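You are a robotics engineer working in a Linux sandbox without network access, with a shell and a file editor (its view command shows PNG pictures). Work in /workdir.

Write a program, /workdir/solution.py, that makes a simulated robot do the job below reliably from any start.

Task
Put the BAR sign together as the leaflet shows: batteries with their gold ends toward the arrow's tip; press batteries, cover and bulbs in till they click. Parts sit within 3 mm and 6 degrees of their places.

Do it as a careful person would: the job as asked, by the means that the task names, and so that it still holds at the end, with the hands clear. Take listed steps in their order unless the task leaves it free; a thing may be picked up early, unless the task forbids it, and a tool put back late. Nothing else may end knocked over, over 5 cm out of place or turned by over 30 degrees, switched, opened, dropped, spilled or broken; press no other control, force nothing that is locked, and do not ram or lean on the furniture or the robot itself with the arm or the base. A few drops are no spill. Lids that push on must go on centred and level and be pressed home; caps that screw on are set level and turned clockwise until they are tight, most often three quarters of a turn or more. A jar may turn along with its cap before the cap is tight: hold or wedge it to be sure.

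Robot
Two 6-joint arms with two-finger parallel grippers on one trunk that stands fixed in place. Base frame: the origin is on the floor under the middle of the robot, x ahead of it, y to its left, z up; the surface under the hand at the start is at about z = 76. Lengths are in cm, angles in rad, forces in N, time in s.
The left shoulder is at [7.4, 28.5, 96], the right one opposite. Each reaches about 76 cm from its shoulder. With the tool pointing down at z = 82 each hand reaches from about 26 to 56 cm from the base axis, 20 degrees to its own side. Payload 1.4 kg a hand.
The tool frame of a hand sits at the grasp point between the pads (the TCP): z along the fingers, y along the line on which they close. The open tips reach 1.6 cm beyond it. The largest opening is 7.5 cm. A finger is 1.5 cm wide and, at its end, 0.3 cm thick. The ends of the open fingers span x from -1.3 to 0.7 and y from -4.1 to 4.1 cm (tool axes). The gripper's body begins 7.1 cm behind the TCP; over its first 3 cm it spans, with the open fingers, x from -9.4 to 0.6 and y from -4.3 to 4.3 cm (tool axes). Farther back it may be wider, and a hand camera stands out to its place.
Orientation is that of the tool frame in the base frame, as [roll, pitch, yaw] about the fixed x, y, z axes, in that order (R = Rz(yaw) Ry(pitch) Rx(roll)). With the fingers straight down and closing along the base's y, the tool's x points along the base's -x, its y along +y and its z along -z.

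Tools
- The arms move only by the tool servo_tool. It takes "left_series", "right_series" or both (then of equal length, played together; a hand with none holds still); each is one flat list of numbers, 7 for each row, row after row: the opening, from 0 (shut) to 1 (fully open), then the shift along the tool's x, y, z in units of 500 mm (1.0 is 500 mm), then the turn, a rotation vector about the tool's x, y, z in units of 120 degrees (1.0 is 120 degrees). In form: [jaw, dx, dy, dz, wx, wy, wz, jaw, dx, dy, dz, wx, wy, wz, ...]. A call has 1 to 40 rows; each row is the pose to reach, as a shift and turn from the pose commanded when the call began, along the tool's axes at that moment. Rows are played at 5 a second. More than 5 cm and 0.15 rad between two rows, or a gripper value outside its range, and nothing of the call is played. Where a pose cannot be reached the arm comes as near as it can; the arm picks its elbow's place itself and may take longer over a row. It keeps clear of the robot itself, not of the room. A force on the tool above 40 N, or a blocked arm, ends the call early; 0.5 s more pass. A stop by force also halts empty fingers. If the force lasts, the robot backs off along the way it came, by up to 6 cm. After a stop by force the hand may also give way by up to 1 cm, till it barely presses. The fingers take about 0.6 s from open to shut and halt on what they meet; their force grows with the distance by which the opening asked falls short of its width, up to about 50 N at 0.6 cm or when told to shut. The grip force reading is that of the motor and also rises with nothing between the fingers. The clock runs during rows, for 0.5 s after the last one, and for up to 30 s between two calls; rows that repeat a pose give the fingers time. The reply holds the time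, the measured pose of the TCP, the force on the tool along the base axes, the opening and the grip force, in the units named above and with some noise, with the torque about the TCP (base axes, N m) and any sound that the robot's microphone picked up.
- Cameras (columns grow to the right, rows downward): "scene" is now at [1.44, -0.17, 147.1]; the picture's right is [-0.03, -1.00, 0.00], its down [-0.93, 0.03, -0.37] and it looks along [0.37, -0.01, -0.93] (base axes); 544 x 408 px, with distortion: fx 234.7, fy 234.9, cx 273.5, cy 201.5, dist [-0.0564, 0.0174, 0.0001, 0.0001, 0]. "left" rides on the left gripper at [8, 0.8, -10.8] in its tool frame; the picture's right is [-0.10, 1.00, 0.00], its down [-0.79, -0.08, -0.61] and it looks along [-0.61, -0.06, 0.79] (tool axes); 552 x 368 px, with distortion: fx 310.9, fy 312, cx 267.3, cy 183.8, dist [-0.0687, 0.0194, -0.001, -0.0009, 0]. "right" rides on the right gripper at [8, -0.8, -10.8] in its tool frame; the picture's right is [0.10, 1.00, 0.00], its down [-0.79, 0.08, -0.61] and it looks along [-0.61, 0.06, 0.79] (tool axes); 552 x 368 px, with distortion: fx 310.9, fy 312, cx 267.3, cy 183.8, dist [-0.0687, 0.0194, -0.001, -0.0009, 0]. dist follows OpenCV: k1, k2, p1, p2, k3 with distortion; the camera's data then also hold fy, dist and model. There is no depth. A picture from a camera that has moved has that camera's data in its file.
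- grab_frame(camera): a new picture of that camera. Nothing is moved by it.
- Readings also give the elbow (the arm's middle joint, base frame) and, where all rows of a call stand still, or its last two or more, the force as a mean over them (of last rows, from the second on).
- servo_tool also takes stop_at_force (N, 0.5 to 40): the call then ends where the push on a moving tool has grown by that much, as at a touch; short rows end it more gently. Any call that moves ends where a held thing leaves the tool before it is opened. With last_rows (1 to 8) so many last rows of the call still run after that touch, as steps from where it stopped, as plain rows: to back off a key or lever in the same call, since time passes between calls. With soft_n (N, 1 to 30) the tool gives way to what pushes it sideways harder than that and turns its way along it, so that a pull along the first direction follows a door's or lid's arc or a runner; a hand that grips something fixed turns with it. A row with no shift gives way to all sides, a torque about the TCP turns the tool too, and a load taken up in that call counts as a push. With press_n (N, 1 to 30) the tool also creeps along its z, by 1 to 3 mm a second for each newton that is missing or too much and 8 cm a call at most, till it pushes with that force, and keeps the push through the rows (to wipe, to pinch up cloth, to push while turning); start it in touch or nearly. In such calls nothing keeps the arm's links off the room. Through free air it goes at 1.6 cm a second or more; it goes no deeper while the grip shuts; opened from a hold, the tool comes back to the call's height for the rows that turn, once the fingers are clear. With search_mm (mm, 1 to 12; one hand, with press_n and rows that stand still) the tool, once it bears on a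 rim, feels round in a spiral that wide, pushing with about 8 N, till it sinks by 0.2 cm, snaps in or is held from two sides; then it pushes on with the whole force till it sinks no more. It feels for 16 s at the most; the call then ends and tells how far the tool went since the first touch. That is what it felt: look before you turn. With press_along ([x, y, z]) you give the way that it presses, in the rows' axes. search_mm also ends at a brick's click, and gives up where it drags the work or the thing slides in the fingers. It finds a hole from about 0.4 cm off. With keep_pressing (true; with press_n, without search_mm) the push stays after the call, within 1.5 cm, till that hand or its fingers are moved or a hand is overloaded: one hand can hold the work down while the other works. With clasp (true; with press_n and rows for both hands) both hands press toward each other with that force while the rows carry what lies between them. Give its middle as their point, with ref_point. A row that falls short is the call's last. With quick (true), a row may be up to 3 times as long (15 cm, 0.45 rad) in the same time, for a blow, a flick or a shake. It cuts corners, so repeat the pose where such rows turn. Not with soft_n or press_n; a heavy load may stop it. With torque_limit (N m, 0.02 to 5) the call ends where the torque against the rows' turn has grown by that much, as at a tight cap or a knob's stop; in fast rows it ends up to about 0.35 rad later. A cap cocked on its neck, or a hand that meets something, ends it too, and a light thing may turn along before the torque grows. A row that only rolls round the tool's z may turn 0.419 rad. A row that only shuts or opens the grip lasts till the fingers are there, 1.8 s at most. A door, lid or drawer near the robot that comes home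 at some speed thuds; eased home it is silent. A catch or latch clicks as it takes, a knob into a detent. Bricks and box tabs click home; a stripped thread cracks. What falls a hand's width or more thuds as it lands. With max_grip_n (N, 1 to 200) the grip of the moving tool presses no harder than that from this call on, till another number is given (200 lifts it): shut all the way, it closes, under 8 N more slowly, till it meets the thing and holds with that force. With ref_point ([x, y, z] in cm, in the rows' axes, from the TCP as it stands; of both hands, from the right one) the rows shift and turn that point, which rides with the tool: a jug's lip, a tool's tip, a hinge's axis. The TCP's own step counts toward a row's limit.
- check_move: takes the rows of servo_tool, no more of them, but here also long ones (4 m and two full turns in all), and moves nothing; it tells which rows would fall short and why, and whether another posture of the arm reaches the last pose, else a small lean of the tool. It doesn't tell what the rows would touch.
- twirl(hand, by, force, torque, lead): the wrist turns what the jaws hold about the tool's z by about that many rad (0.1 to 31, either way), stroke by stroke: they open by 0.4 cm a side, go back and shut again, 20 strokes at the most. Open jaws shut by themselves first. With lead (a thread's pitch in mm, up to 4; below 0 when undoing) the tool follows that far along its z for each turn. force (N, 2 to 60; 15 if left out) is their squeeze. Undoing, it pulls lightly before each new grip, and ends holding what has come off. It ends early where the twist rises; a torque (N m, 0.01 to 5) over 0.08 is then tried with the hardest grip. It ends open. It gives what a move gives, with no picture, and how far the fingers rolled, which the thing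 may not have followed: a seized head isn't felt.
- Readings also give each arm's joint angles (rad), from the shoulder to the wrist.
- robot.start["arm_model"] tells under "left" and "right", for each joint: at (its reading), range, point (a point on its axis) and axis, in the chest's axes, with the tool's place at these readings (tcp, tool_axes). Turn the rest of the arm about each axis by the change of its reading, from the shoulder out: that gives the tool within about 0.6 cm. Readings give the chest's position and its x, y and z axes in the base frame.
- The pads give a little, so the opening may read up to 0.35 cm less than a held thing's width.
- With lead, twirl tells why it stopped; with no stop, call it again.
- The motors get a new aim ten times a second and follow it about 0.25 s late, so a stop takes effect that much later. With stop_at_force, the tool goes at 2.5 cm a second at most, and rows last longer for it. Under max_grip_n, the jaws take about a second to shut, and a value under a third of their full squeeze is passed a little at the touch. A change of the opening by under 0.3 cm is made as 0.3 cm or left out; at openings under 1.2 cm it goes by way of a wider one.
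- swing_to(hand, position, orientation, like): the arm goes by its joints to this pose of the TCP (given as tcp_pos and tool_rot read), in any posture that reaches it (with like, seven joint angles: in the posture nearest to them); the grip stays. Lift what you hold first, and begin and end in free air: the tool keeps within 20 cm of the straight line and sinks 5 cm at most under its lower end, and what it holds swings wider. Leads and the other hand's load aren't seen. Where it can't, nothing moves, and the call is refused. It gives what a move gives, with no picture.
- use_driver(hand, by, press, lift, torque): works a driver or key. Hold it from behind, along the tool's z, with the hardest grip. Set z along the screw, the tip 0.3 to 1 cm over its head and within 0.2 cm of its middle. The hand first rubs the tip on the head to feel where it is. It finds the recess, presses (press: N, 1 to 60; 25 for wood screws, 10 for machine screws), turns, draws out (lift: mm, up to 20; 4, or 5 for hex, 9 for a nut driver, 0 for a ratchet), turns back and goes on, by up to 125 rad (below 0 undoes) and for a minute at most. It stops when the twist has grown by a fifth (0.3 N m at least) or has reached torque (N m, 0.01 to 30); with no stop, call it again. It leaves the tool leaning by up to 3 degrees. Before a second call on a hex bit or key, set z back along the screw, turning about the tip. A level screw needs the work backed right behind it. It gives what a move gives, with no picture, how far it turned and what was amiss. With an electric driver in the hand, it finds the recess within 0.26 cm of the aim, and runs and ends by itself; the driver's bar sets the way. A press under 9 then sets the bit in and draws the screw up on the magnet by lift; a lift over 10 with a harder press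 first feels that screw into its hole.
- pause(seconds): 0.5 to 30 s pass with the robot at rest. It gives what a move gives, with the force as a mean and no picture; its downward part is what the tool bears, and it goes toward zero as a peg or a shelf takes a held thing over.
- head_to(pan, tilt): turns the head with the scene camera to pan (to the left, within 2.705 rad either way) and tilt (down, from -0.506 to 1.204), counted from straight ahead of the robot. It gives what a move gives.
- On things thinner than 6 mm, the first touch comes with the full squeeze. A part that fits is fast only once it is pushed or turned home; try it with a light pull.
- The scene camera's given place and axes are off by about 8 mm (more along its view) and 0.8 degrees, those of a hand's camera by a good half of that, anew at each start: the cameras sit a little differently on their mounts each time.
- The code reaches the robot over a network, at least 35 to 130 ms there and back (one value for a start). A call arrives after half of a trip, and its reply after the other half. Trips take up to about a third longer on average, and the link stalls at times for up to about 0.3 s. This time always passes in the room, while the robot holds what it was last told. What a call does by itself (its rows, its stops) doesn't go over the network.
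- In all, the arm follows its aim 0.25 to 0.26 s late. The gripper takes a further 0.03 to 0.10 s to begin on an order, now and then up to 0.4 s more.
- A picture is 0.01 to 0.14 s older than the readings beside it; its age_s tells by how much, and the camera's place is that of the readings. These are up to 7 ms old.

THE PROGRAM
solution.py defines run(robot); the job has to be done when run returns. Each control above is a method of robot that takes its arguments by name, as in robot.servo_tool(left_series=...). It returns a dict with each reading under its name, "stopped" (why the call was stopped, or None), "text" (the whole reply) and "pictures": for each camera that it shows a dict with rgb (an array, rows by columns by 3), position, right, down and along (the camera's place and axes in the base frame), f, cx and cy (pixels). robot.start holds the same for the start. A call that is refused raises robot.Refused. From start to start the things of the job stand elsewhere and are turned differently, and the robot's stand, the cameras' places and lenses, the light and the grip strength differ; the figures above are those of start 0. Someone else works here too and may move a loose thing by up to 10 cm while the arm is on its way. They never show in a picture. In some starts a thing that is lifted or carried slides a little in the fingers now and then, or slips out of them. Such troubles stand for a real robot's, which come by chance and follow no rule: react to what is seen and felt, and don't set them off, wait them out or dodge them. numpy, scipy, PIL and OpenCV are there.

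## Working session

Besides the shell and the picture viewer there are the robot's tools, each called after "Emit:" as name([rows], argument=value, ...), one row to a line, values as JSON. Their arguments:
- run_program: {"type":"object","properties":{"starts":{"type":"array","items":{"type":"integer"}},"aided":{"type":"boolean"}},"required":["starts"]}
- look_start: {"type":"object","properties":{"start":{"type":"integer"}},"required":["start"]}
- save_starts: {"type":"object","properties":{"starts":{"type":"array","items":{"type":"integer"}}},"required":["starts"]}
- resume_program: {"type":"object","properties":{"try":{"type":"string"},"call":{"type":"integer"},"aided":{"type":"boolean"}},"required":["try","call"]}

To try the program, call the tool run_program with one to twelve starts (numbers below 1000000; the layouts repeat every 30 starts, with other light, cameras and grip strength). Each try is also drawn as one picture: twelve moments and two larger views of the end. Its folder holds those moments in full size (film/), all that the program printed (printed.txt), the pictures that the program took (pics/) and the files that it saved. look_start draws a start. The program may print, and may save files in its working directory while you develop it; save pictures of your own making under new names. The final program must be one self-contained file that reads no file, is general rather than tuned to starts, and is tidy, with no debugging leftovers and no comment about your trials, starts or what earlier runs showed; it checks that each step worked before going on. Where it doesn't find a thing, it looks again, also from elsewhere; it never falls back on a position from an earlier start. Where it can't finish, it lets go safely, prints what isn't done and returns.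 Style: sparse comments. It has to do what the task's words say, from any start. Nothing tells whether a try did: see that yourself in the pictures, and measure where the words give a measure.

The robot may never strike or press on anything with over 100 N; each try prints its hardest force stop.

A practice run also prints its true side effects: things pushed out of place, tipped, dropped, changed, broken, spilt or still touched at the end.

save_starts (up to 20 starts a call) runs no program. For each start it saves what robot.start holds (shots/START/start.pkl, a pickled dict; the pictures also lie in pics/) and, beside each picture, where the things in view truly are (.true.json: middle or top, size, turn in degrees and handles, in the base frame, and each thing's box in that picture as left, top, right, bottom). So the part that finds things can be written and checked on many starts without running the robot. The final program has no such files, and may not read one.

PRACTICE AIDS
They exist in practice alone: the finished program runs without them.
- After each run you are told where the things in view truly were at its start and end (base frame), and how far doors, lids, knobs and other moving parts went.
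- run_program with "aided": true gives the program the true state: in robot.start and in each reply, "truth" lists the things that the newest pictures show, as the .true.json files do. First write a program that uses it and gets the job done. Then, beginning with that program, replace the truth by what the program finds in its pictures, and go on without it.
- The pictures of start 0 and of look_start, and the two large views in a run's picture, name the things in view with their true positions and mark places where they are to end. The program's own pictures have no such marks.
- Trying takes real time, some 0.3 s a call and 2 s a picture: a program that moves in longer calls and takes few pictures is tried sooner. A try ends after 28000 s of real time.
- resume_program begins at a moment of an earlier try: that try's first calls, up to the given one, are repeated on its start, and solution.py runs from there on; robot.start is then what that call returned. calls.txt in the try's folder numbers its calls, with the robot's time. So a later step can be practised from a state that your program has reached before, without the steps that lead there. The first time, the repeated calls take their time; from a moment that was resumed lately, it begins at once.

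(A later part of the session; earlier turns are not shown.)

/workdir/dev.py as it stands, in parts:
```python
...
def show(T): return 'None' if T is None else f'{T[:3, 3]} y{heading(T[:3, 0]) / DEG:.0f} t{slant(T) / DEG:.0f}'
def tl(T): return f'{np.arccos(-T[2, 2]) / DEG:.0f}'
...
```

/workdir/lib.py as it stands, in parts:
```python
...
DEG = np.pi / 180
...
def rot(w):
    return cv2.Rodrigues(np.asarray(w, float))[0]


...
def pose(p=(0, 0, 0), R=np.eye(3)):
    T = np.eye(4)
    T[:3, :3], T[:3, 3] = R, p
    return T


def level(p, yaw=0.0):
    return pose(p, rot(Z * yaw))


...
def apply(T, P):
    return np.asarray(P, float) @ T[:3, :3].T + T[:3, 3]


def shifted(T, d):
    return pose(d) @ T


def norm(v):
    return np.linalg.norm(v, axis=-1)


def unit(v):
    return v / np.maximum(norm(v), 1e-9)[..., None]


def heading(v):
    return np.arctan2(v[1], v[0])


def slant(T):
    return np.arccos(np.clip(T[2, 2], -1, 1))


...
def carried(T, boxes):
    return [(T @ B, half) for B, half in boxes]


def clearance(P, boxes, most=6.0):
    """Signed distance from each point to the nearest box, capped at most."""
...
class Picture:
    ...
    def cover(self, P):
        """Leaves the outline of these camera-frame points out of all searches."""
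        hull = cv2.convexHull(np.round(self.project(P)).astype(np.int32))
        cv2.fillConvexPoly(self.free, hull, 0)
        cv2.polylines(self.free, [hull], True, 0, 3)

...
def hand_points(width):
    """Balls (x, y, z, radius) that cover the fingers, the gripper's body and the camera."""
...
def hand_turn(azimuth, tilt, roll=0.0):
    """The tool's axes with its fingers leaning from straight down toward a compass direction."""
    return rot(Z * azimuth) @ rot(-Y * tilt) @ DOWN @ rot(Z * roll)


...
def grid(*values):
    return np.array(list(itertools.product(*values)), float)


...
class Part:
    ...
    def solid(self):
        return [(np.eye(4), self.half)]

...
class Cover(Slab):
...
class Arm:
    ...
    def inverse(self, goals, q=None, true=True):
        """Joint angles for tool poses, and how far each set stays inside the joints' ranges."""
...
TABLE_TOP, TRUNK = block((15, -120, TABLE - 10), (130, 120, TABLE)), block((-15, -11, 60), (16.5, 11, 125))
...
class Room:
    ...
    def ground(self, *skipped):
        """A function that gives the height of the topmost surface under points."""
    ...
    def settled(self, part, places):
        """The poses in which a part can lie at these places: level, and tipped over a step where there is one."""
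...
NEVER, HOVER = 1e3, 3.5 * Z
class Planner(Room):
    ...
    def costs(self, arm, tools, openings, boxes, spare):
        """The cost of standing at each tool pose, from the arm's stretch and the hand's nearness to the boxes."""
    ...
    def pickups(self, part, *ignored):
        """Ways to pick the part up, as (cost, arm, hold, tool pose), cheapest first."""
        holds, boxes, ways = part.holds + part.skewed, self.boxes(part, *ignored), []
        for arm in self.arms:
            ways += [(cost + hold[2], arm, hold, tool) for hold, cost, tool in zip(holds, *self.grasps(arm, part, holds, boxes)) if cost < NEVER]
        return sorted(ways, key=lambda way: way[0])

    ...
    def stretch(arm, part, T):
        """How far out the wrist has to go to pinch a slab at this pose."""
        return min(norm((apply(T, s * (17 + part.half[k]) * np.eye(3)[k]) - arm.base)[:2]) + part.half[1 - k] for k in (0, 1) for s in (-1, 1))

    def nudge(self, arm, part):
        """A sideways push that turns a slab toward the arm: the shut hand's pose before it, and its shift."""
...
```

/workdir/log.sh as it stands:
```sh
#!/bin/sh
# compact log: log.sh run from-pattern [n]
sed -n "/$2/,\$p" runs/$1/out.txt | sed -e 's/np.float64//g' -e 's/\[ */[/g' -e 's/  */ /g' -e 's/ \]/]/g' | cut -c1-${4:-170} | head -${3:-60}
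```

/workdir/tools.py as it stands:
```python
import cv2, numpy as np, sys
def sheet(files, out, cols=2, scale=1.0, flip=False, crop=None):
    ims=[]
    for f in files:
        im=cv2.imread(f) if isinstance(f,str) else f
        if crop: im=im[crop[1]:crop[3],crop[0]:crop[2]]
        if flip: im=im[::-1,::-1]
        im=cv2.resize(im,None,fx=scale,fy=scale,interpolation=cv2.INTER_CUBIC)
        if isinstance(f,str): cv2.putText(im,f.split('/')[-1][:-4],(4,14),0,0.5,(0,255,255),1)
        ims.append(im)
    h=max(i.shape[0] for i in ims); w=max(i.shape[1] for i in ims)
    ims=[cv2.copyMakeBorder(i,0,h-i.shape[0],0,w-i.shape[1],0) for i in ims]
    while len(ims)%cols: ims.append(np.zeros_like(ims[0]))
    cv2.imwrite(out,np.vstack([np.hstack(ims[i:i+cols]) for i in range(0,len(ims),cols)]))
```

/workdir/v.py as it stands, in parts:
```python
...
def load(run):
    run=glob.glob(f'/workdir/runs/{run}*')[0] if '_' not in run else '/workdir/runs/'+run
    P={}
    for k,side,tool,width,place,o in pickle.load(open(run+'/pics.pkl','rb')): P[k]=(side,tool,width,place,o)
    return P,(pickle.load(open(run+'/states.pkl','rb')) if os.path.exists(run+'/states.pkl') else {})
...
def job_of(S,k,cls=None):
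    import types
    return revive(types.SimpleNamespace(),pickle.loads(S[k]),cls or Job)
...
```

View /workdir/v/a.png

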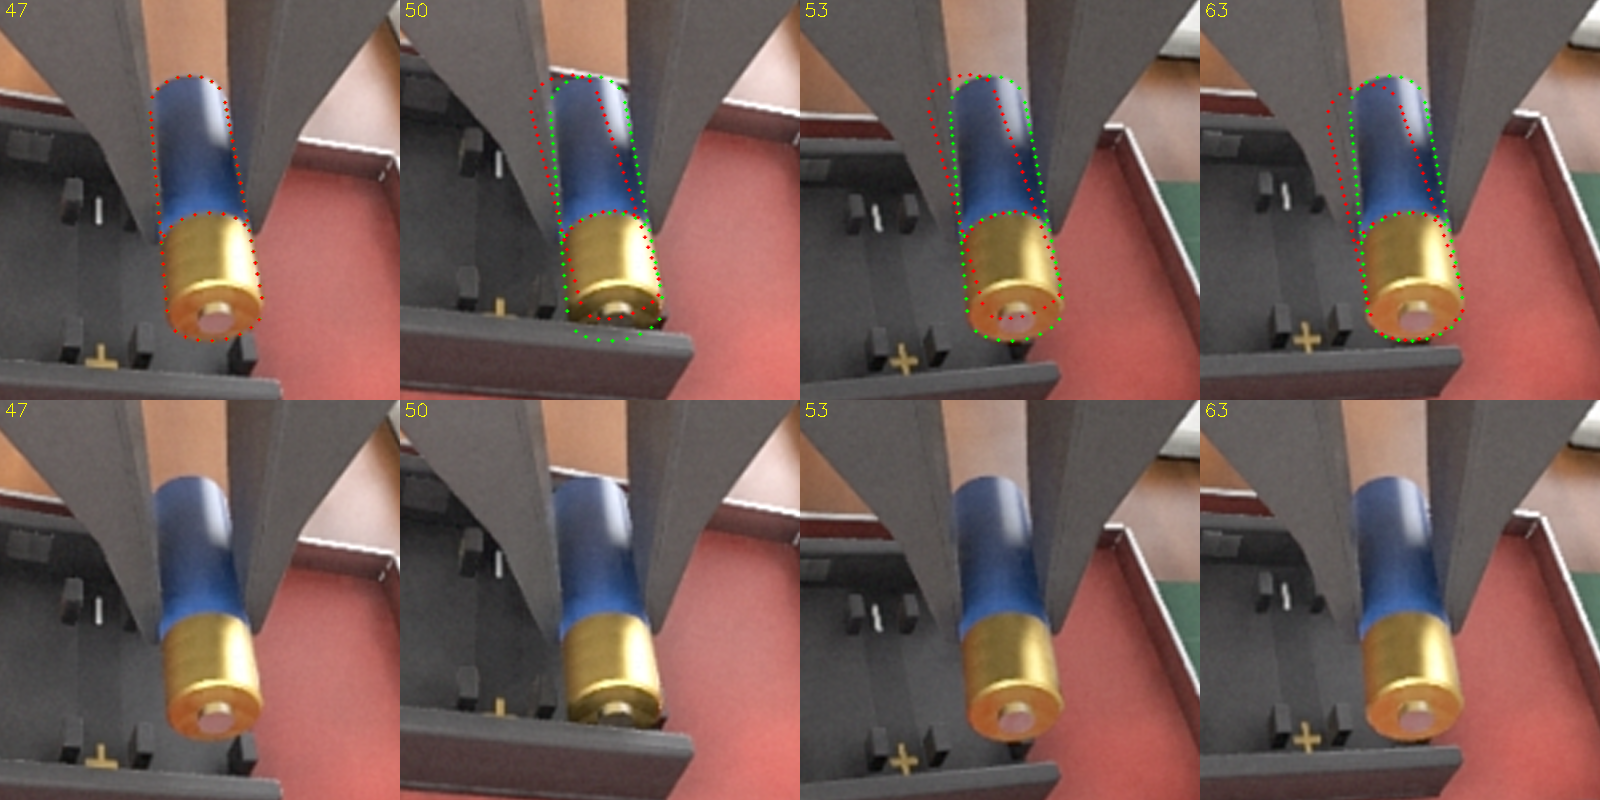

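```bash
cd /workdir && ./log.sh 029_start18 '^77 ADV' 75 150 | grep -v "board\|spot tile\|held"; cat src/c_hand.py | head -50
```

```text
77 ADVANCE cover [-13.27 0.] t 142 real 212
79 spot cover 80/0.98 [75.38 -33.97 78.06] y121 t15 T[76.2, -33.4, 78.1] y-59 t15
83 plan cover None
83 FREE cover
86 landed [0.01 -0.06 0.03]
89 set down aside
97 ADVANCE cover [-13.27 0.] t 186 real 267
97 plan cover 31.2 right tilt 56 span 7.0 direct False
99 spot cover 80/0.98 [75.64 -33.92 78.02] y-60 t13 T[76.2, -33.4, 78.1] y-59 t15
99 ADVANCE cover [-13.27 0.] t 191 real 274
99 plan cover None
99 FREE cover
99 TURN cover
101 spot cover 66/0.93 [75.53 -33.88 77.89] y-60 t14 T[76.2, -33.4, 78.1] y-59 t15
102 landed [0.04 0.01 0.07]
105 ADVANCE cover [-13.27 0.] t 205 real 293
107 spot cover 78/0.95 [76.35 -33.87 77.85] y110 t13 T[77.2, -33.2, 77.9] y-70 t13
107 plan cover 27.5 right tilt 52 span 7.0 direct False
109 spot cover 81/0.99 [76.5 -33.87 77.61] y109 t14 T[77.2, -33.2, 77.9] y-70 t13
109 ADVANCE cover [-13.27 0.] t 218 real 307
109 plan cover None
109 FREE cover
109 TURN cover
111 spot cover 64/0.98 [76.44 -33.77 77.67] y110 t13 T[77.2, -33.2, 77.9] y-70 t13
113 landed [0.01 -0.02 -0.24]
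116 ADVANCE cover [-13.27 0.] t 232 real 324
118 spot cover 68/0.83 [76.61 -33.83 78.28] y-79 t16 T[78.1, -33.1, 77.7] y-80 t12
120 spot cover 81/0.99 [77.27 -33.69 77.64] y-80 t12 T[78.1, -33.1, 77.7] y-80 t12
120 plan cover 25.5 right tilt 53 span 6.8 direct False
122 spot cover 65/0.79 [76.04 -34.55 78.14] y174 t15 T[78.1, -33.1, 77.7] y-80 t12
124 spot cover 70/0.85 [76.92 -33.33 77.64] y-67 t13 T[78.1, -33.1, 77.7] y-80 t12
124 ADVANCE cover [-13.27 0.] t 258 real 350
124 plan cover None
124 FREE cover
124 TURN cover
126 spot cover 55/0.75 [76.76 -33.95 78.06] y-76 t15 T[78.1, -33.1, 77.7] y-80 t12
127 landed [-0.14 0.03 -0.02]
130 ADVANCE cover [-13.27 0.] t 271 real 367
132 spot cover 78/0.95 [77.79 -33.7 77.44] y-82 t14 T[78.4, -33.1, 77.7] y-81 t13
132 plan cover None
132 FREE cover
132 TURN cover
134 spot cover 50/0.96 [77.75 -33.66 77.44] y-82 t14 T[78.4, -33.1, 77.7] y-81 t13
136 landed [0.08 -0.06 -0.07]
139 ADVANCE cover [-13.27 0.] t 291 real 391
141 spot cover 70/0.85 [78.39 -32.77 76.92] y91 t9 T[78.7, -32.1, 77.0] y-92 t0
141 plan cover None
141 FREE cover
141 TURN cover
144 landed [-0.04 0. -0.29]
147 set down aside
155 ADVANCE cover [-13.27 0.] t 322 real 435
155 plan cover None
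155 FREE cover
155 TURN cover
161 landed [-0.01 0.06 -0.17]
164 set down aside
172 ADVANCE cover [-13.27 0.] t 351 real 475
172 plan cover None
172 FREE cover
# ---------------------------------------------------------------- the hand (tool frame)

FINGER_Z = np.array([-4.5, -3.5, -2.5, -1.5, -0.5, 0.5, 1.5])
FINGER_FRONT = [0.72, 0.74, 0.71, 0.83, 0.65, 0.73, 0.70]
FINGER_BACK = [-4.6, -3.93, -3.3, -2.67, -2.07, -1.35, -0.4]
FINGER_THICK = [2.07, 1.63, 1.26, 0.70, 0.64, 0.40, 0.24]
TIP = 1.6
FULL = 7.5


def finger_edges(width):
    edges = []
    for s in (-1, 1):
        outer = np.c_[FINGER_FRONT, s * (width / 2 + np.array(FINGER_THICK)), FINGER_Z]
        inner = np.c_[FINGER_BACK, np.full(7, s * width / 2), FINGER_Z][1:]
        edges += [line('finger', a, b, s * Y, 0.25) for a, b in zip(outer, outer[1:])]
        edges += [line('finger', a, b, -s * Y, 0.35) for a, b in zip(inner, inner[1:])]
    return edges


def hand_outlines(width):
    """Convex pieces that cover the hand in its own camera's picture."""
    pieces = [np.array(list(itertools.product((-4, 0.8), (-7, 7), (-8, -6))), float)]
    sections = [(TIP, -0.32, 0.26), (0.5, -1.35, 0.44), (-1.4, -2.65, 0.8), (-4.5, -4.7, 2.15), (-6.3, -6.5, 2.9)]
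    for s, pair in itertools.product((-1, 1), zip(sections, sections[1:])):
        pieces.append(np.array([(x, s * (width / 2 + t), z) for z, back, thick in pair
                                for x in (back, 0.76) for t in (0, thick)]))
    return pieces


def hand_points(width):
    """Balls (x, y, z, radius) that cover the fingers, the gripper's body and the camera."""
    balls = []
    for z in (TIP, 1.3, 0.95, 0.55, 0.1, -0.4, -1, -1.7, -2.5, -3.4, -4.3, -5.3, -6.3):
        back = np.interp(z, [-6.3, -1.4, 0.5, TIP], [-6.5, -2.65, -1.35, -0.32])
        thick = np.interp(z, [-6.3, -4.5, -1.4, 0.5, TIP], [2.9, 2.15, 0.8, 0.44, 0.26])
        for x in np.linspace(back, 0.74, 4 if z == TIP else 2):
            balls += [(x, s * (width / 2 + t), z, 0) for s in (-1, 1) for t in (0, thick)]
    balls += itertools.product(np.linspace(-8.6, -0.2, 5), np.linspace(-3.5, 3.5, 4), [-7.9], [1.1])
    balls += itertools.product((-7.4, -1.4), (-2.5, 2.5), (-11, -15), [2.6])
    balls += [(8.5, y, -11.45, 1.75) for y in (-0.85, 0.85)] + [(6, 0, -12.5, 1.75), (3, 0, -12.5, 1.75)]
    return np.array(balls, float)


def hand_turn(azimuth, tilt, roll=0.0):
    """The tool's axes with its fingers leaning from straight down toward a compass direction."""
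    return rot(Z * azimuth) @ rot(-Y * tilt) @ DOWN @ rot(Z * roll)
```

```bash
cd /workdir && python3 v.py 029_start18 80 99 101 105 112 130
```

```text
Traceback (most recent call last):
  File "/workdir/v.py", line 36, in <module>
    P,S=load(sys.argv[1]); ims=[whole(pic_of(P,int(k)),.8) for k in sys.argv[2:]]
                                      ~~~~~~^^^^^^^^^^
  File "/workdir/v.py", line 11, in pic_of
    side,tool,width,place,o=P[k]
                            ~^^^
KeyError: 80
```

```bash
cd /workdir && python3 v.py 029_start18 79 99 101 109 122 132 && python3 - <<'E'
import sys; sys.argv=['']
from v import *
P,S=load('029_start18'); job=job_of(S,99); print('right base',job.arms[1].base,job.arms[1].errors,'board',show(job.board.pose))
import json,glob
for n in range(20):
    f=glob.glob(f'/workdir/shots/{n}/pics/*scene*.true.json')
    if not f: continue
    T=json.load(open(f[0])); T=T if isinstance(T,list) else T.get('things',T)
    c=[t for t in T if t['name']=='battery cover']
    if c: c=c[0]; print(n,c['centre'],c['yaw'],c['tilt'],'r %.1f'%norm((np.array(c['centre'])-job.arms[1].base)[:2]),'rel %.0f'%((c['yaw']-heading(np.array(c['centre'])-job.arms[1].base)/DEG+45)%90-45))
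E
```

```text
right base [  6.   -30.    91.92] [ 0.   -0.02  0.02 -0.01  0.02 -0.07 -0.01  0.   -0.01 -0.46  0.17  0.16 -0.  ] board [59.95 -1.08 77.2 ] y-90 t0
0 [66.0, -41.2, 78.2] 9.0 0 r 61.0 rel 20
1 [76.8, -33.9, 77.9] 85.0 16 r 70.9 rel -2
2 [69.8, -40.9, 78.2] -80.0 0 r 64.7 rel 20
3 [70.3, -39.4, 78.2] 102.0 18 r 65.0 rel 20
4 [71.0, -39.7, 78.2] 59.0 16 r 65.7 rel -23
5 [70.1, -49.5, 78.1] -4.0 21 r 67.0 rel 13
6 [70.4, -42.1, 78.0] -22.0 16 r 65.5 rel -11
7 [71.3, -42.0, 78.2] -90.0 0 r 66.4 rel 10
8 [76.4, -44.4, 78.0] 85.0 18 r 71.9 rel 7
9 [70.2, -40.6, 78.2] 36.0 0 r 65.1 rel -45
10 [70.2, -26.3, 78.2] -110.0 0 r 64.3 rel -23
11 [69.9, -26.8, 78.2] -17.0 0 r 64.0 rel -20
12 [73.7, -35.5, 78.2] -102.0 0 r 67.9 rel -7
13 [65.0, -41.2, 78.2] -6.0 0 r 60.0 rel 5
14 [71.3, -42.0, 78.2] -90.0 0 r 66.4 rel 10
15 [71.8, -34.0, 78.2] -122.0 0 r 65.9 rel -29
16 [74.2, -36.8, 78.1] -178.0 14 r 68.5 rel 8
17 [63.3, -43.4, 78.2] -98.0 0 r 58.8 rel 5
18 [76.2, -33.4, 78.1] -59.0 15 r 70.3 rel 34
19 [74.5, -32.9, 78.2] 95.0 0 r 68.6 rel 7
```

View /workdir/v/a.png

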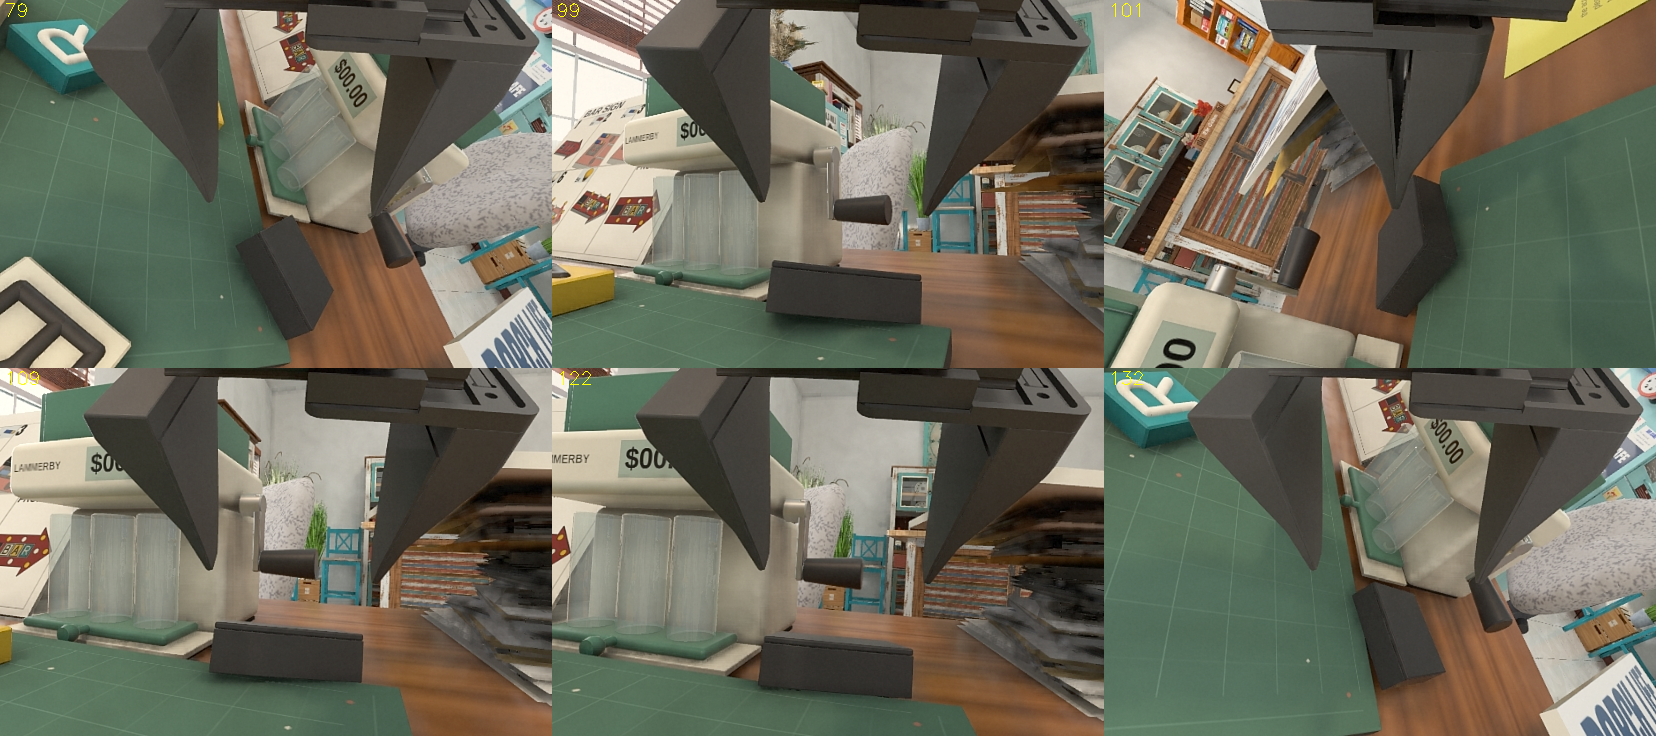

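```bash
cd /workdir && cat > t48.py <<'E'
from v import *
P,S=load('029_start18'); job=job_of(S,99); arm=job.arms[1]; cover=job.parts[2]
print(arm.points, arm.limits)
print('cover',show(cover.pose),'r',norm((cover.pose[:3,3]-arm.base)[:2]))
boxes=[TABLE_TOP]+carried(job.board.pose,job.board.solid[:1])
az=heading(cover.pose[:3,3]-arm.base); d=rot(Z*az)@X
for z in (77.5,78.2):
  for roll in (0,30,60,90,-90,180):
    row=[]
    for tilt in range(40,81,5):
        turn=hand_turn(az,tilt*DEG,roll*DEG); rs=np.arange(60,80,.1)
        T=np.array([pose(np.r_[(arm.base+r*d)[:2],z]-turn@(0.2,0,1.5),turn) for r in rs])
        ok=arm.inverse(T)[1]>.015; okh=arm.inverse(shifted(T,HOVER))[1]>.015
        i=np.flatnonzero(ok)
        if not len(i): row.append('   -   '); continue
        T1=T[i[-1]]; b=hand_points(0); b=b[b[:,2]<0]; gap=(clearance(apply(T1,b[:,:3]),boxes)-b[:,3]).min()
        row.append('%d:%.1f/%.1f(%.1f)'%(tilt,rs[i[-1]],rs[okh][-1],gap))
    print(z,roll,*row)
E
python3 t48.py
```

```text
[[  6.   -30.    91.92]
 [  7.46 -31.37  96.01]
 [  8.83 -32.67 122.34]
 [ 27.18 -49.96 123.25]
 [ 30.1  -52.71 115.88]
 [ 27.21 -50.05 112.32]] [[-2.58  3.02]
 [-1.54  2.06]
 [ 0.24  3.05]
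 [-1.54  1.54]
 [ 0.03  3.11]
 [-2.06  2.06]]
cover [ 75.64 -33.92  78.02] y-60 t13 r 69.75079094856773
77.5 0 40:65.7/65.3(1.4) 45:67.7/67.4(1.3) 50:69.6/69.4(0.5) 55:71.2/71.1(-0.8) 60:72.7/72.8(-2.2) 65:74.0/74.2(-2.3) 70:75.1/75.3(-3.6) 75:75.9/76.3(-4.9) 80:76.4/76.9(-6.2)
77.5 30 40:66.2/65.8(1.3) 45:68.1/67.8(1.1) 50:69.9/69.7(0.9) 55:71.5/71.5(-0.3) 60:73.0/73.0(-1.6) 65:74.2/74.4(-2.1) 70:75.2/75.5(-3.0) 75:75.9/76.3(-4.3) 80:76.3/76.9(-5.5)
77.5 60 40:67.4/67.1(1.2) 45:69.2/69.0(1.1) 50:70.9/70.8(0.9) 55:72.4/72.4(1.3) 60:73.6/73.8(0.8) 65:74.7/74.9(-0.4) 70:75.4/75.9(-1.6) 75:75.9/76.5(-1.9) 80:76.2/76.9(-2.8)
77.5 90 40:69.2/69.0(1.4) 45:70.8/70.7(1.2) 50:72.3/72.3(1.6) 55:73.5/73.7(1.6) 60:74.5/74.8(0.9) 65:75.3/75.7(0.0) 70:75.8/76.4(-0.9) 75:76.0/76.7(-1.7) 80:75.9/76.8(-2.6)
77.5 -90 40:69.2/69.0(1.4) 45:70.8/70.8(1.2) 50:72.3/72.3(1.7) 55:73.6/73.7(1.7) 60:74.6/74.9(0.9) 65:75.3/75.8(0.0) 70:75.8/76.4(-0.9) 75:76.0/76.8(-1.7) 80:75.9/76.8(-2.6)
77.5 180    -       -       -       -       -       -       -       -       -   
78.2 0 40:65.7/65.2(2.1) 45:67.7/67.3(2.0) 50:69.5/69.3(1.2) 55:71.2/71.1(-0.1) 60:72.8/72.7(-1.5) 65:74.1/74.2(-1.9) 70:75.2/75.4(-2.9) 75:76.0/76.3(-4.2) 80:76.5/77.0(-5.5)
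78.2 30 40:66.1/65.7(2.0) 45:68.1/67.8(1.8) 50:69.9/69.7(1.6) 55:71.5/71.4(0.4) 60:73.0/73.0(-0.9) 65:74.3/74.4(-2.2) 70:75.3/75.5(-2.3) 75:76.0/76.4(-3.6) 80:76.5/77.0(-4.8)
78.2 60 40:67.4/67.0(1.9) 45:69.2/69.0(1.8) 50:70.9/70.8(1.6) 55:72.4/72.4(1.9) 60:73.7/73.8(1.5) 65:74.7/75.0(0.3) 70:75.5/75.9(-0.9) 75:76.1/76.6(-2.1) 80:76.3/77.0(-2.1)
78.2 90 40:69.2/68.9(2.1) 45:70.8/70.7(1.9) 50:72.3/72.3(2.2) 55:73.6/73.7(2.3) 60:74.6/74.9(1.6) 65:75.4/75.8(0.7) 70:75.9/76.5(-0.2) 75:76.2/76.8(-1.0) 80:76.1/76.9(-1.9)
78.2 -90 40:69.2/69.0(2.1) 45:70.9/70.7(1.9) 50:72.3/72.3(2.3) 55:73.6/73.7(2.3) 60:74.7/74.9(1.6) 65:75.4/75.8(0.7) 70:76.0/76.5(-0.2) 75:76.2/76.9(-1.0) 80:76.1/77.0(-1.9)
78.2 180    -       -       -       -       -       -       -       -       -   
```

```bash
cd /workdir && cat > t49.py <<'E'
from v import *
P,S=load('029_start18')
for k in (99,109):
  job=job_of(S,k+2); arm=job.arms[1]; part=cover=job.parts[2]; self=job
  print('cover',show(cover.pose),'r',norm((cover.pose[:3,3]-arm.base)[:2]))
  t,sh=job.nudge(arm,cover); print('chosen tip',apply(t,(0.2,0,1.3))-cover.pose[:3,3],sh,tl(t),'az',heading(t[:3,2])/DEG)
  centre, toward = part.pose[:3, 3], heading(part.pose[:3, 3] - arm.base)
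  for side, end, veer in itertools.product(range(4), (-1, 0, 1), (-0.45, 0, 0.45)):
    face = part.pose @ level((0, 0, 0), side * np.pi / 2)
    spot = apply(face, (-part.half[side % 2], end * (part.half[1 - side % 2] - 1.0), -0.15 * part.half[2]))
    inward = unit(face[:3, 0] * (1, 1, 0))
    push, lever = 1.8 * rot(Z * veer) @ inward, np.cross(Z, spot - centre) / 2.7
    slide = np.linalg.solve(np.eye(3) + np.outer(lever, lever), push)
    after = pose(centre + slide, rot(Z * (lever @ slide) / 2.7) @ part.pose[:3, :3])
    gain = self.stretch(arm, part, part.pose) - self.stretch(arm, part, after)
    if gain>.3:
        G=grid(toward + np.arange(-3, 4) * 0.26, (0.35, 0.55, 0.75, 0.9,1.05), (-np.pi / 2, 0, np.pi / 2))
        st=np.array([pose(spot - inward - hand_turn(*g) @ (0.2, 0, 1.3), hand_turn(*g)) for g in G]); en=shifted(st,push+.55*inward)
        c1=self.costs(arm, st, 0, self.boxes(), 0.05); c2=self.costs(arm, en, 0, self.boxes(part), 0.05); c0=self.costs(arm,st,0,[],.05)
        c=c1+c2+G[:,1]**2; i=c.argmin()
        print(side,end,veer,'spot',spot-centre,'slide',slide[:2],'turn %.0f'%((lever@slide)/2.7/DEG),'gain %.1f'%gain,'cost %.1f %.1f reach %.1f'%(c1[i],c2[i],c0.min()),G[i]/DEG)
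E
python3 t49.py
```

```text
cover [ 75.64 -33.92  78.02] y-60 t13 r 69.75079094856773
chosen tip [-4.52 -0.03  0.7 ] [1.44 1.8  0.  ] 52 az 11.675426810354098
0 0 0.45 spot [-1.69  2.86  0.26] slide [ 1.09 -1.25] turn -8 gain 0.5 cost 1.2 0.4 reach 0.0 [ 11.68  51.57 -90.  ]
0 1 0 spot [-0.06  3.86 -0.11] slide [ 0.31 -1.57] turn -9 gain 1.3 cost 1.7 0.3 reach 0.0 [ 11.68  51.57 -90.  ]
0 1 0.45 spot [-0.06  3.86 -0.11] slide [ 0.5  -1.03] turn -15 gain 2.3 cost 1.7 0.5 reach 0.0 [ 11.68  51.57 -90.  ]
1 0 0.45 spot [-2.51 -1.51  0.41] slide [1.2  1.15] turn -8 gain 0.9 cost 0.8 0.1 reach 0.0 [ -3.22  51.57 -90.  ]
1 1 0 spot [-3.66  0.49  0.7 ] slide [1.44 0.21] turn -11 gain 1.1 cost 0.6 0.0 reach 0.0 [11.68 51.57 90.  ]
1 1 0.45 spot [-3.66  0.49  0.7 ] slide [0.83 0.46] turn -16 gain 2.5 cost 0.6 0.0 reach 0.0 [11.68 51.57 90.  ]
2 -1 0.45 spot [ 3.25 -1.86 -0.94] slide [-1.53  0.93] turn 1 gain 1.4 cost 1000.0 2.0 reach 1.5 [ 11.68  51.57 -90.  ]
2 0 0 spot [ 1.62 -2.86 -0.57] slide [-0.89  1.56] turn -0 gain 1.3 cost 1000.0 1.8 reach 0.2 [-3.22 51.57 90.  ]
2 0 0.45 spot [ 1.62 -2.86 -0.57] slide [-1.07  1.25] turn -8 gain 3.2 cost 1000.0 1.4 reach 0.2 [-3.22 51.57 90.  ]
2 1 -0.45 spot [-0.02 -3.86 -0.2 ] slide [-0.04  1.79] turn -1 gain 0.8 cost 6.8 1.4 reach 0.0 [11.68 60.16 90.  ]
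2 1 0 spot [-0.02 -3.86 -0.2 ] slide [-0.29  1.56] turn -9 gain 2.6 cost 6.8 1.5 reach 0.0 [11.68 60.16 90.  ]
2 1 0.45 spot [-0.02 -3.86 -0.2 ] slide [-0.49  1.01] turn -15 gain 3.7 cost 6.8 1.6 reach 0.0 [11.68 60.16 90.  ]
3 0 0 spot [ 2.44  1.51 -0.71] slide [-1.53 -0.94] turn 0 gain 1.2 cost 1000.0 1.8 reach 0.5 [-3.22 51.57 90.  ]
3 0 0.45 spot [ 2.44  1.51 -0.71] slide [-1.19 -1.17] turn -8 gain 2.7 cost 1000.0 1.9 reach 0.5 [-18.12  51.57  90.  ]
3 1 -0.45 spot [ 3.59 -0.49 -1.  ] slide [-1.76  0.09] turn -4 gain 2.7 cost 1000.0 2.3 reach 2.5 [ 11.68  51.57 -90.  ]
3 1 0 spot [ 3.59 -0.49 -1.  ] slide [-1.44 -0.21] turn -12 gain 3.8 cost 1000.0 3.0 reach 2.5 [ 11.68  51.57 -90.  ]
3 1 0.45 spot [ 3.59 -0.49 -1.  ] slide [-0.83 -0.47] turn -17 gain 4.0 cost 1000.0 5.2 reach 2.5 [ 11.68  51.57 -90.  ]
cover [ 76.5  -33.87  77.61] y109 t14 r 70.59715872512878
chosen tip [-4.43  0.89  0.72] [1.78 1.47 0.  ] 52 az 11.759349215143855
0 -1 0.45 spot [ 2.82 -2.5  -0.85] slide [-1.32  1.22] turn 1 gain 1.3 cost 1000.0 4.0 reach 2.1 [ 11.76  51.57 -90.  ]
0 0 0 spot [ 1.04 -3.15 -0.38] slide [-0.57  1.71] turn -0 gain 0.9 cost 1000.0 3.1 reach 0.3 [-3.14 51.57 90.  ]
0 0 0.45 spot [ 1.04 -3.15 -0.38] slide [-0.81  1.43] turn -8 gain 2.2 cost 1000.0 2.2 reach 0.3 [-3.14 51.57 90.  ]
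0 1 0 spot [-0.74 -3.79  0.09] slide [0.01 1.59] turn -9 gain 1.5 cost 4.7 1.6 reach 0.0 [11.76 60.16 90.  ]
0 1 0.45 spot [-0.74 -3.79  0.09] slide [-0.28  1.09] turn -15 gain 2.2 cost 4.7 2.8 reach 0.0 [11.76 60.16 90.  ]
1 0 0 spot [ 2.65  0.97 -0.86] slide [-1.69 -0.61] turn 0 gain 1.5 cost 1000.0 3.2 reach 2.4 [ 11.76  51.57 -90.  ]
1 0 0.45 spot [ 2.65  0.97 -0.86] slide [-1.4  -0.91] turn -8 gain 2.4 cost 1000.0 4.2 reach 2.4 [ 11.76  51.57 -90.  ]
1 1 -0.45 spot [ 3.41 -1.23 -1.02] slide [-1.7   0.45] turn -4 gain 2.5 cost 1000.0 6.2 reach 1000.0 [ 11.76  51.57 -90.  ]
1 1 0 spot [ 3.41 -1.23 -1.02] slide [-1.44  0.08] turn -12 gain 3.0 cost 1000.0 6.9 reach 1000.0 [ 11.76  51.57 -90.  ]
1 1 0.45 spot [ 3.41 -1.23 -1.02] slide [-0.9 -0.3] turn -17 gain 2.8 cost 1000.0 1000.0 reach 1000.0 [-47.83  20.05 -90.  ]
2 1 0 spot [ 0.67  3.78 -0.39] slide [ 0.01 -1.6 ] turn -9 gain 1.0 cost 1002.4 1.6 reach 0.0 [ 11.76  51.57 -90.  ]
2 1 0.45 spot [ 0.67  3.78 -0.39] slide [ 0.3  -1.11] turn -15 gain 1.4 cost 1002.4 3.4 reach 0.0 [ 11.76  51.57 -90.  ]
3 1 0.45 spot [-3.48  1.23  0.72] slide [0.91 0.28] turn -16 gain 1.0 cost 0.5 0.3 reach 0.0 [11.76 51.57 90.  ]
```

```bash
cd /workdir && cat > t50.py <<'E'
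from v import *
P,S=load('029_start18'); job=job_of(S,99); arm=job.arms[1]; cover=job.parts[2]
for q in job.parts[3:6]: q.pose=None
az=-5*DEG; d=rot(Z*az)@X
def place(r,rel):
    p=arm.base+r*d; p[2]=0; g=job.ground(*job.loose); p[2]=g(p[None])[0]
    Cover.rests=[level(Z*1.04,az+rel*DEG)]
    T=job.settled(cover,[p]); 
    if p[2]<77: return T[-1]
    return T[0]
if __name__=='__main__':
  rels=range(0,180,15) if sys.argv[1]=='a' else range(0,180,15)
  print('    ',*['%5d'%a for a in rels])
  for r in ((66,67.5,69,70) if sys.argv[1]=='a' else (70.7,71.4,72,72.6)):
    row=[]
    for rel in rels:
        cover.pose=place(r,rel); w=job.pickups(cover)
        row.append('%5.0f'%w[0][0] if w else '    -')
    print(r,*row,'z %.2f t%.0f'%(cover.pose[2,3],slant(cover.pose)/DEG))
E
time (python3 t50.py a > o1 & python3 t50.py b > o2; wait; cat o1 o2)
```

```text
         0    15    30    45    60    75    90   105   120   135   150   165
66     9     5     3     6     5     7     -     6     3     7     5     6 z 78.24 t0
67.5     5     5     5     7     8     5     5     6     5     9     8     5 z 78.24 t0
69     6     7     7    11    11     7     6     7     8     -     9     7 z 78.24 t0
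70     8     9    11    17     -     9     8     9    16     -    12     8 z 78.09 t8
         0    15    30    45    60    75    90   105   120   135   150   165
70.7     9    10    13     -     -    11     9    11    16     -    19    10 z 78.01 t8
71.4    10    14     -     -     -     -    12     -     -     -     -    14 z 77.93 t8
72    14     -     -     -     -     -    18     -     -     -     -     - z 77.79 t8
72.6     -     -     -     -     -     -     -     -     -     -     -     - z 77.72 t8
real	0m3.526s
user	0m5.911s
sys	0m0.310s
```

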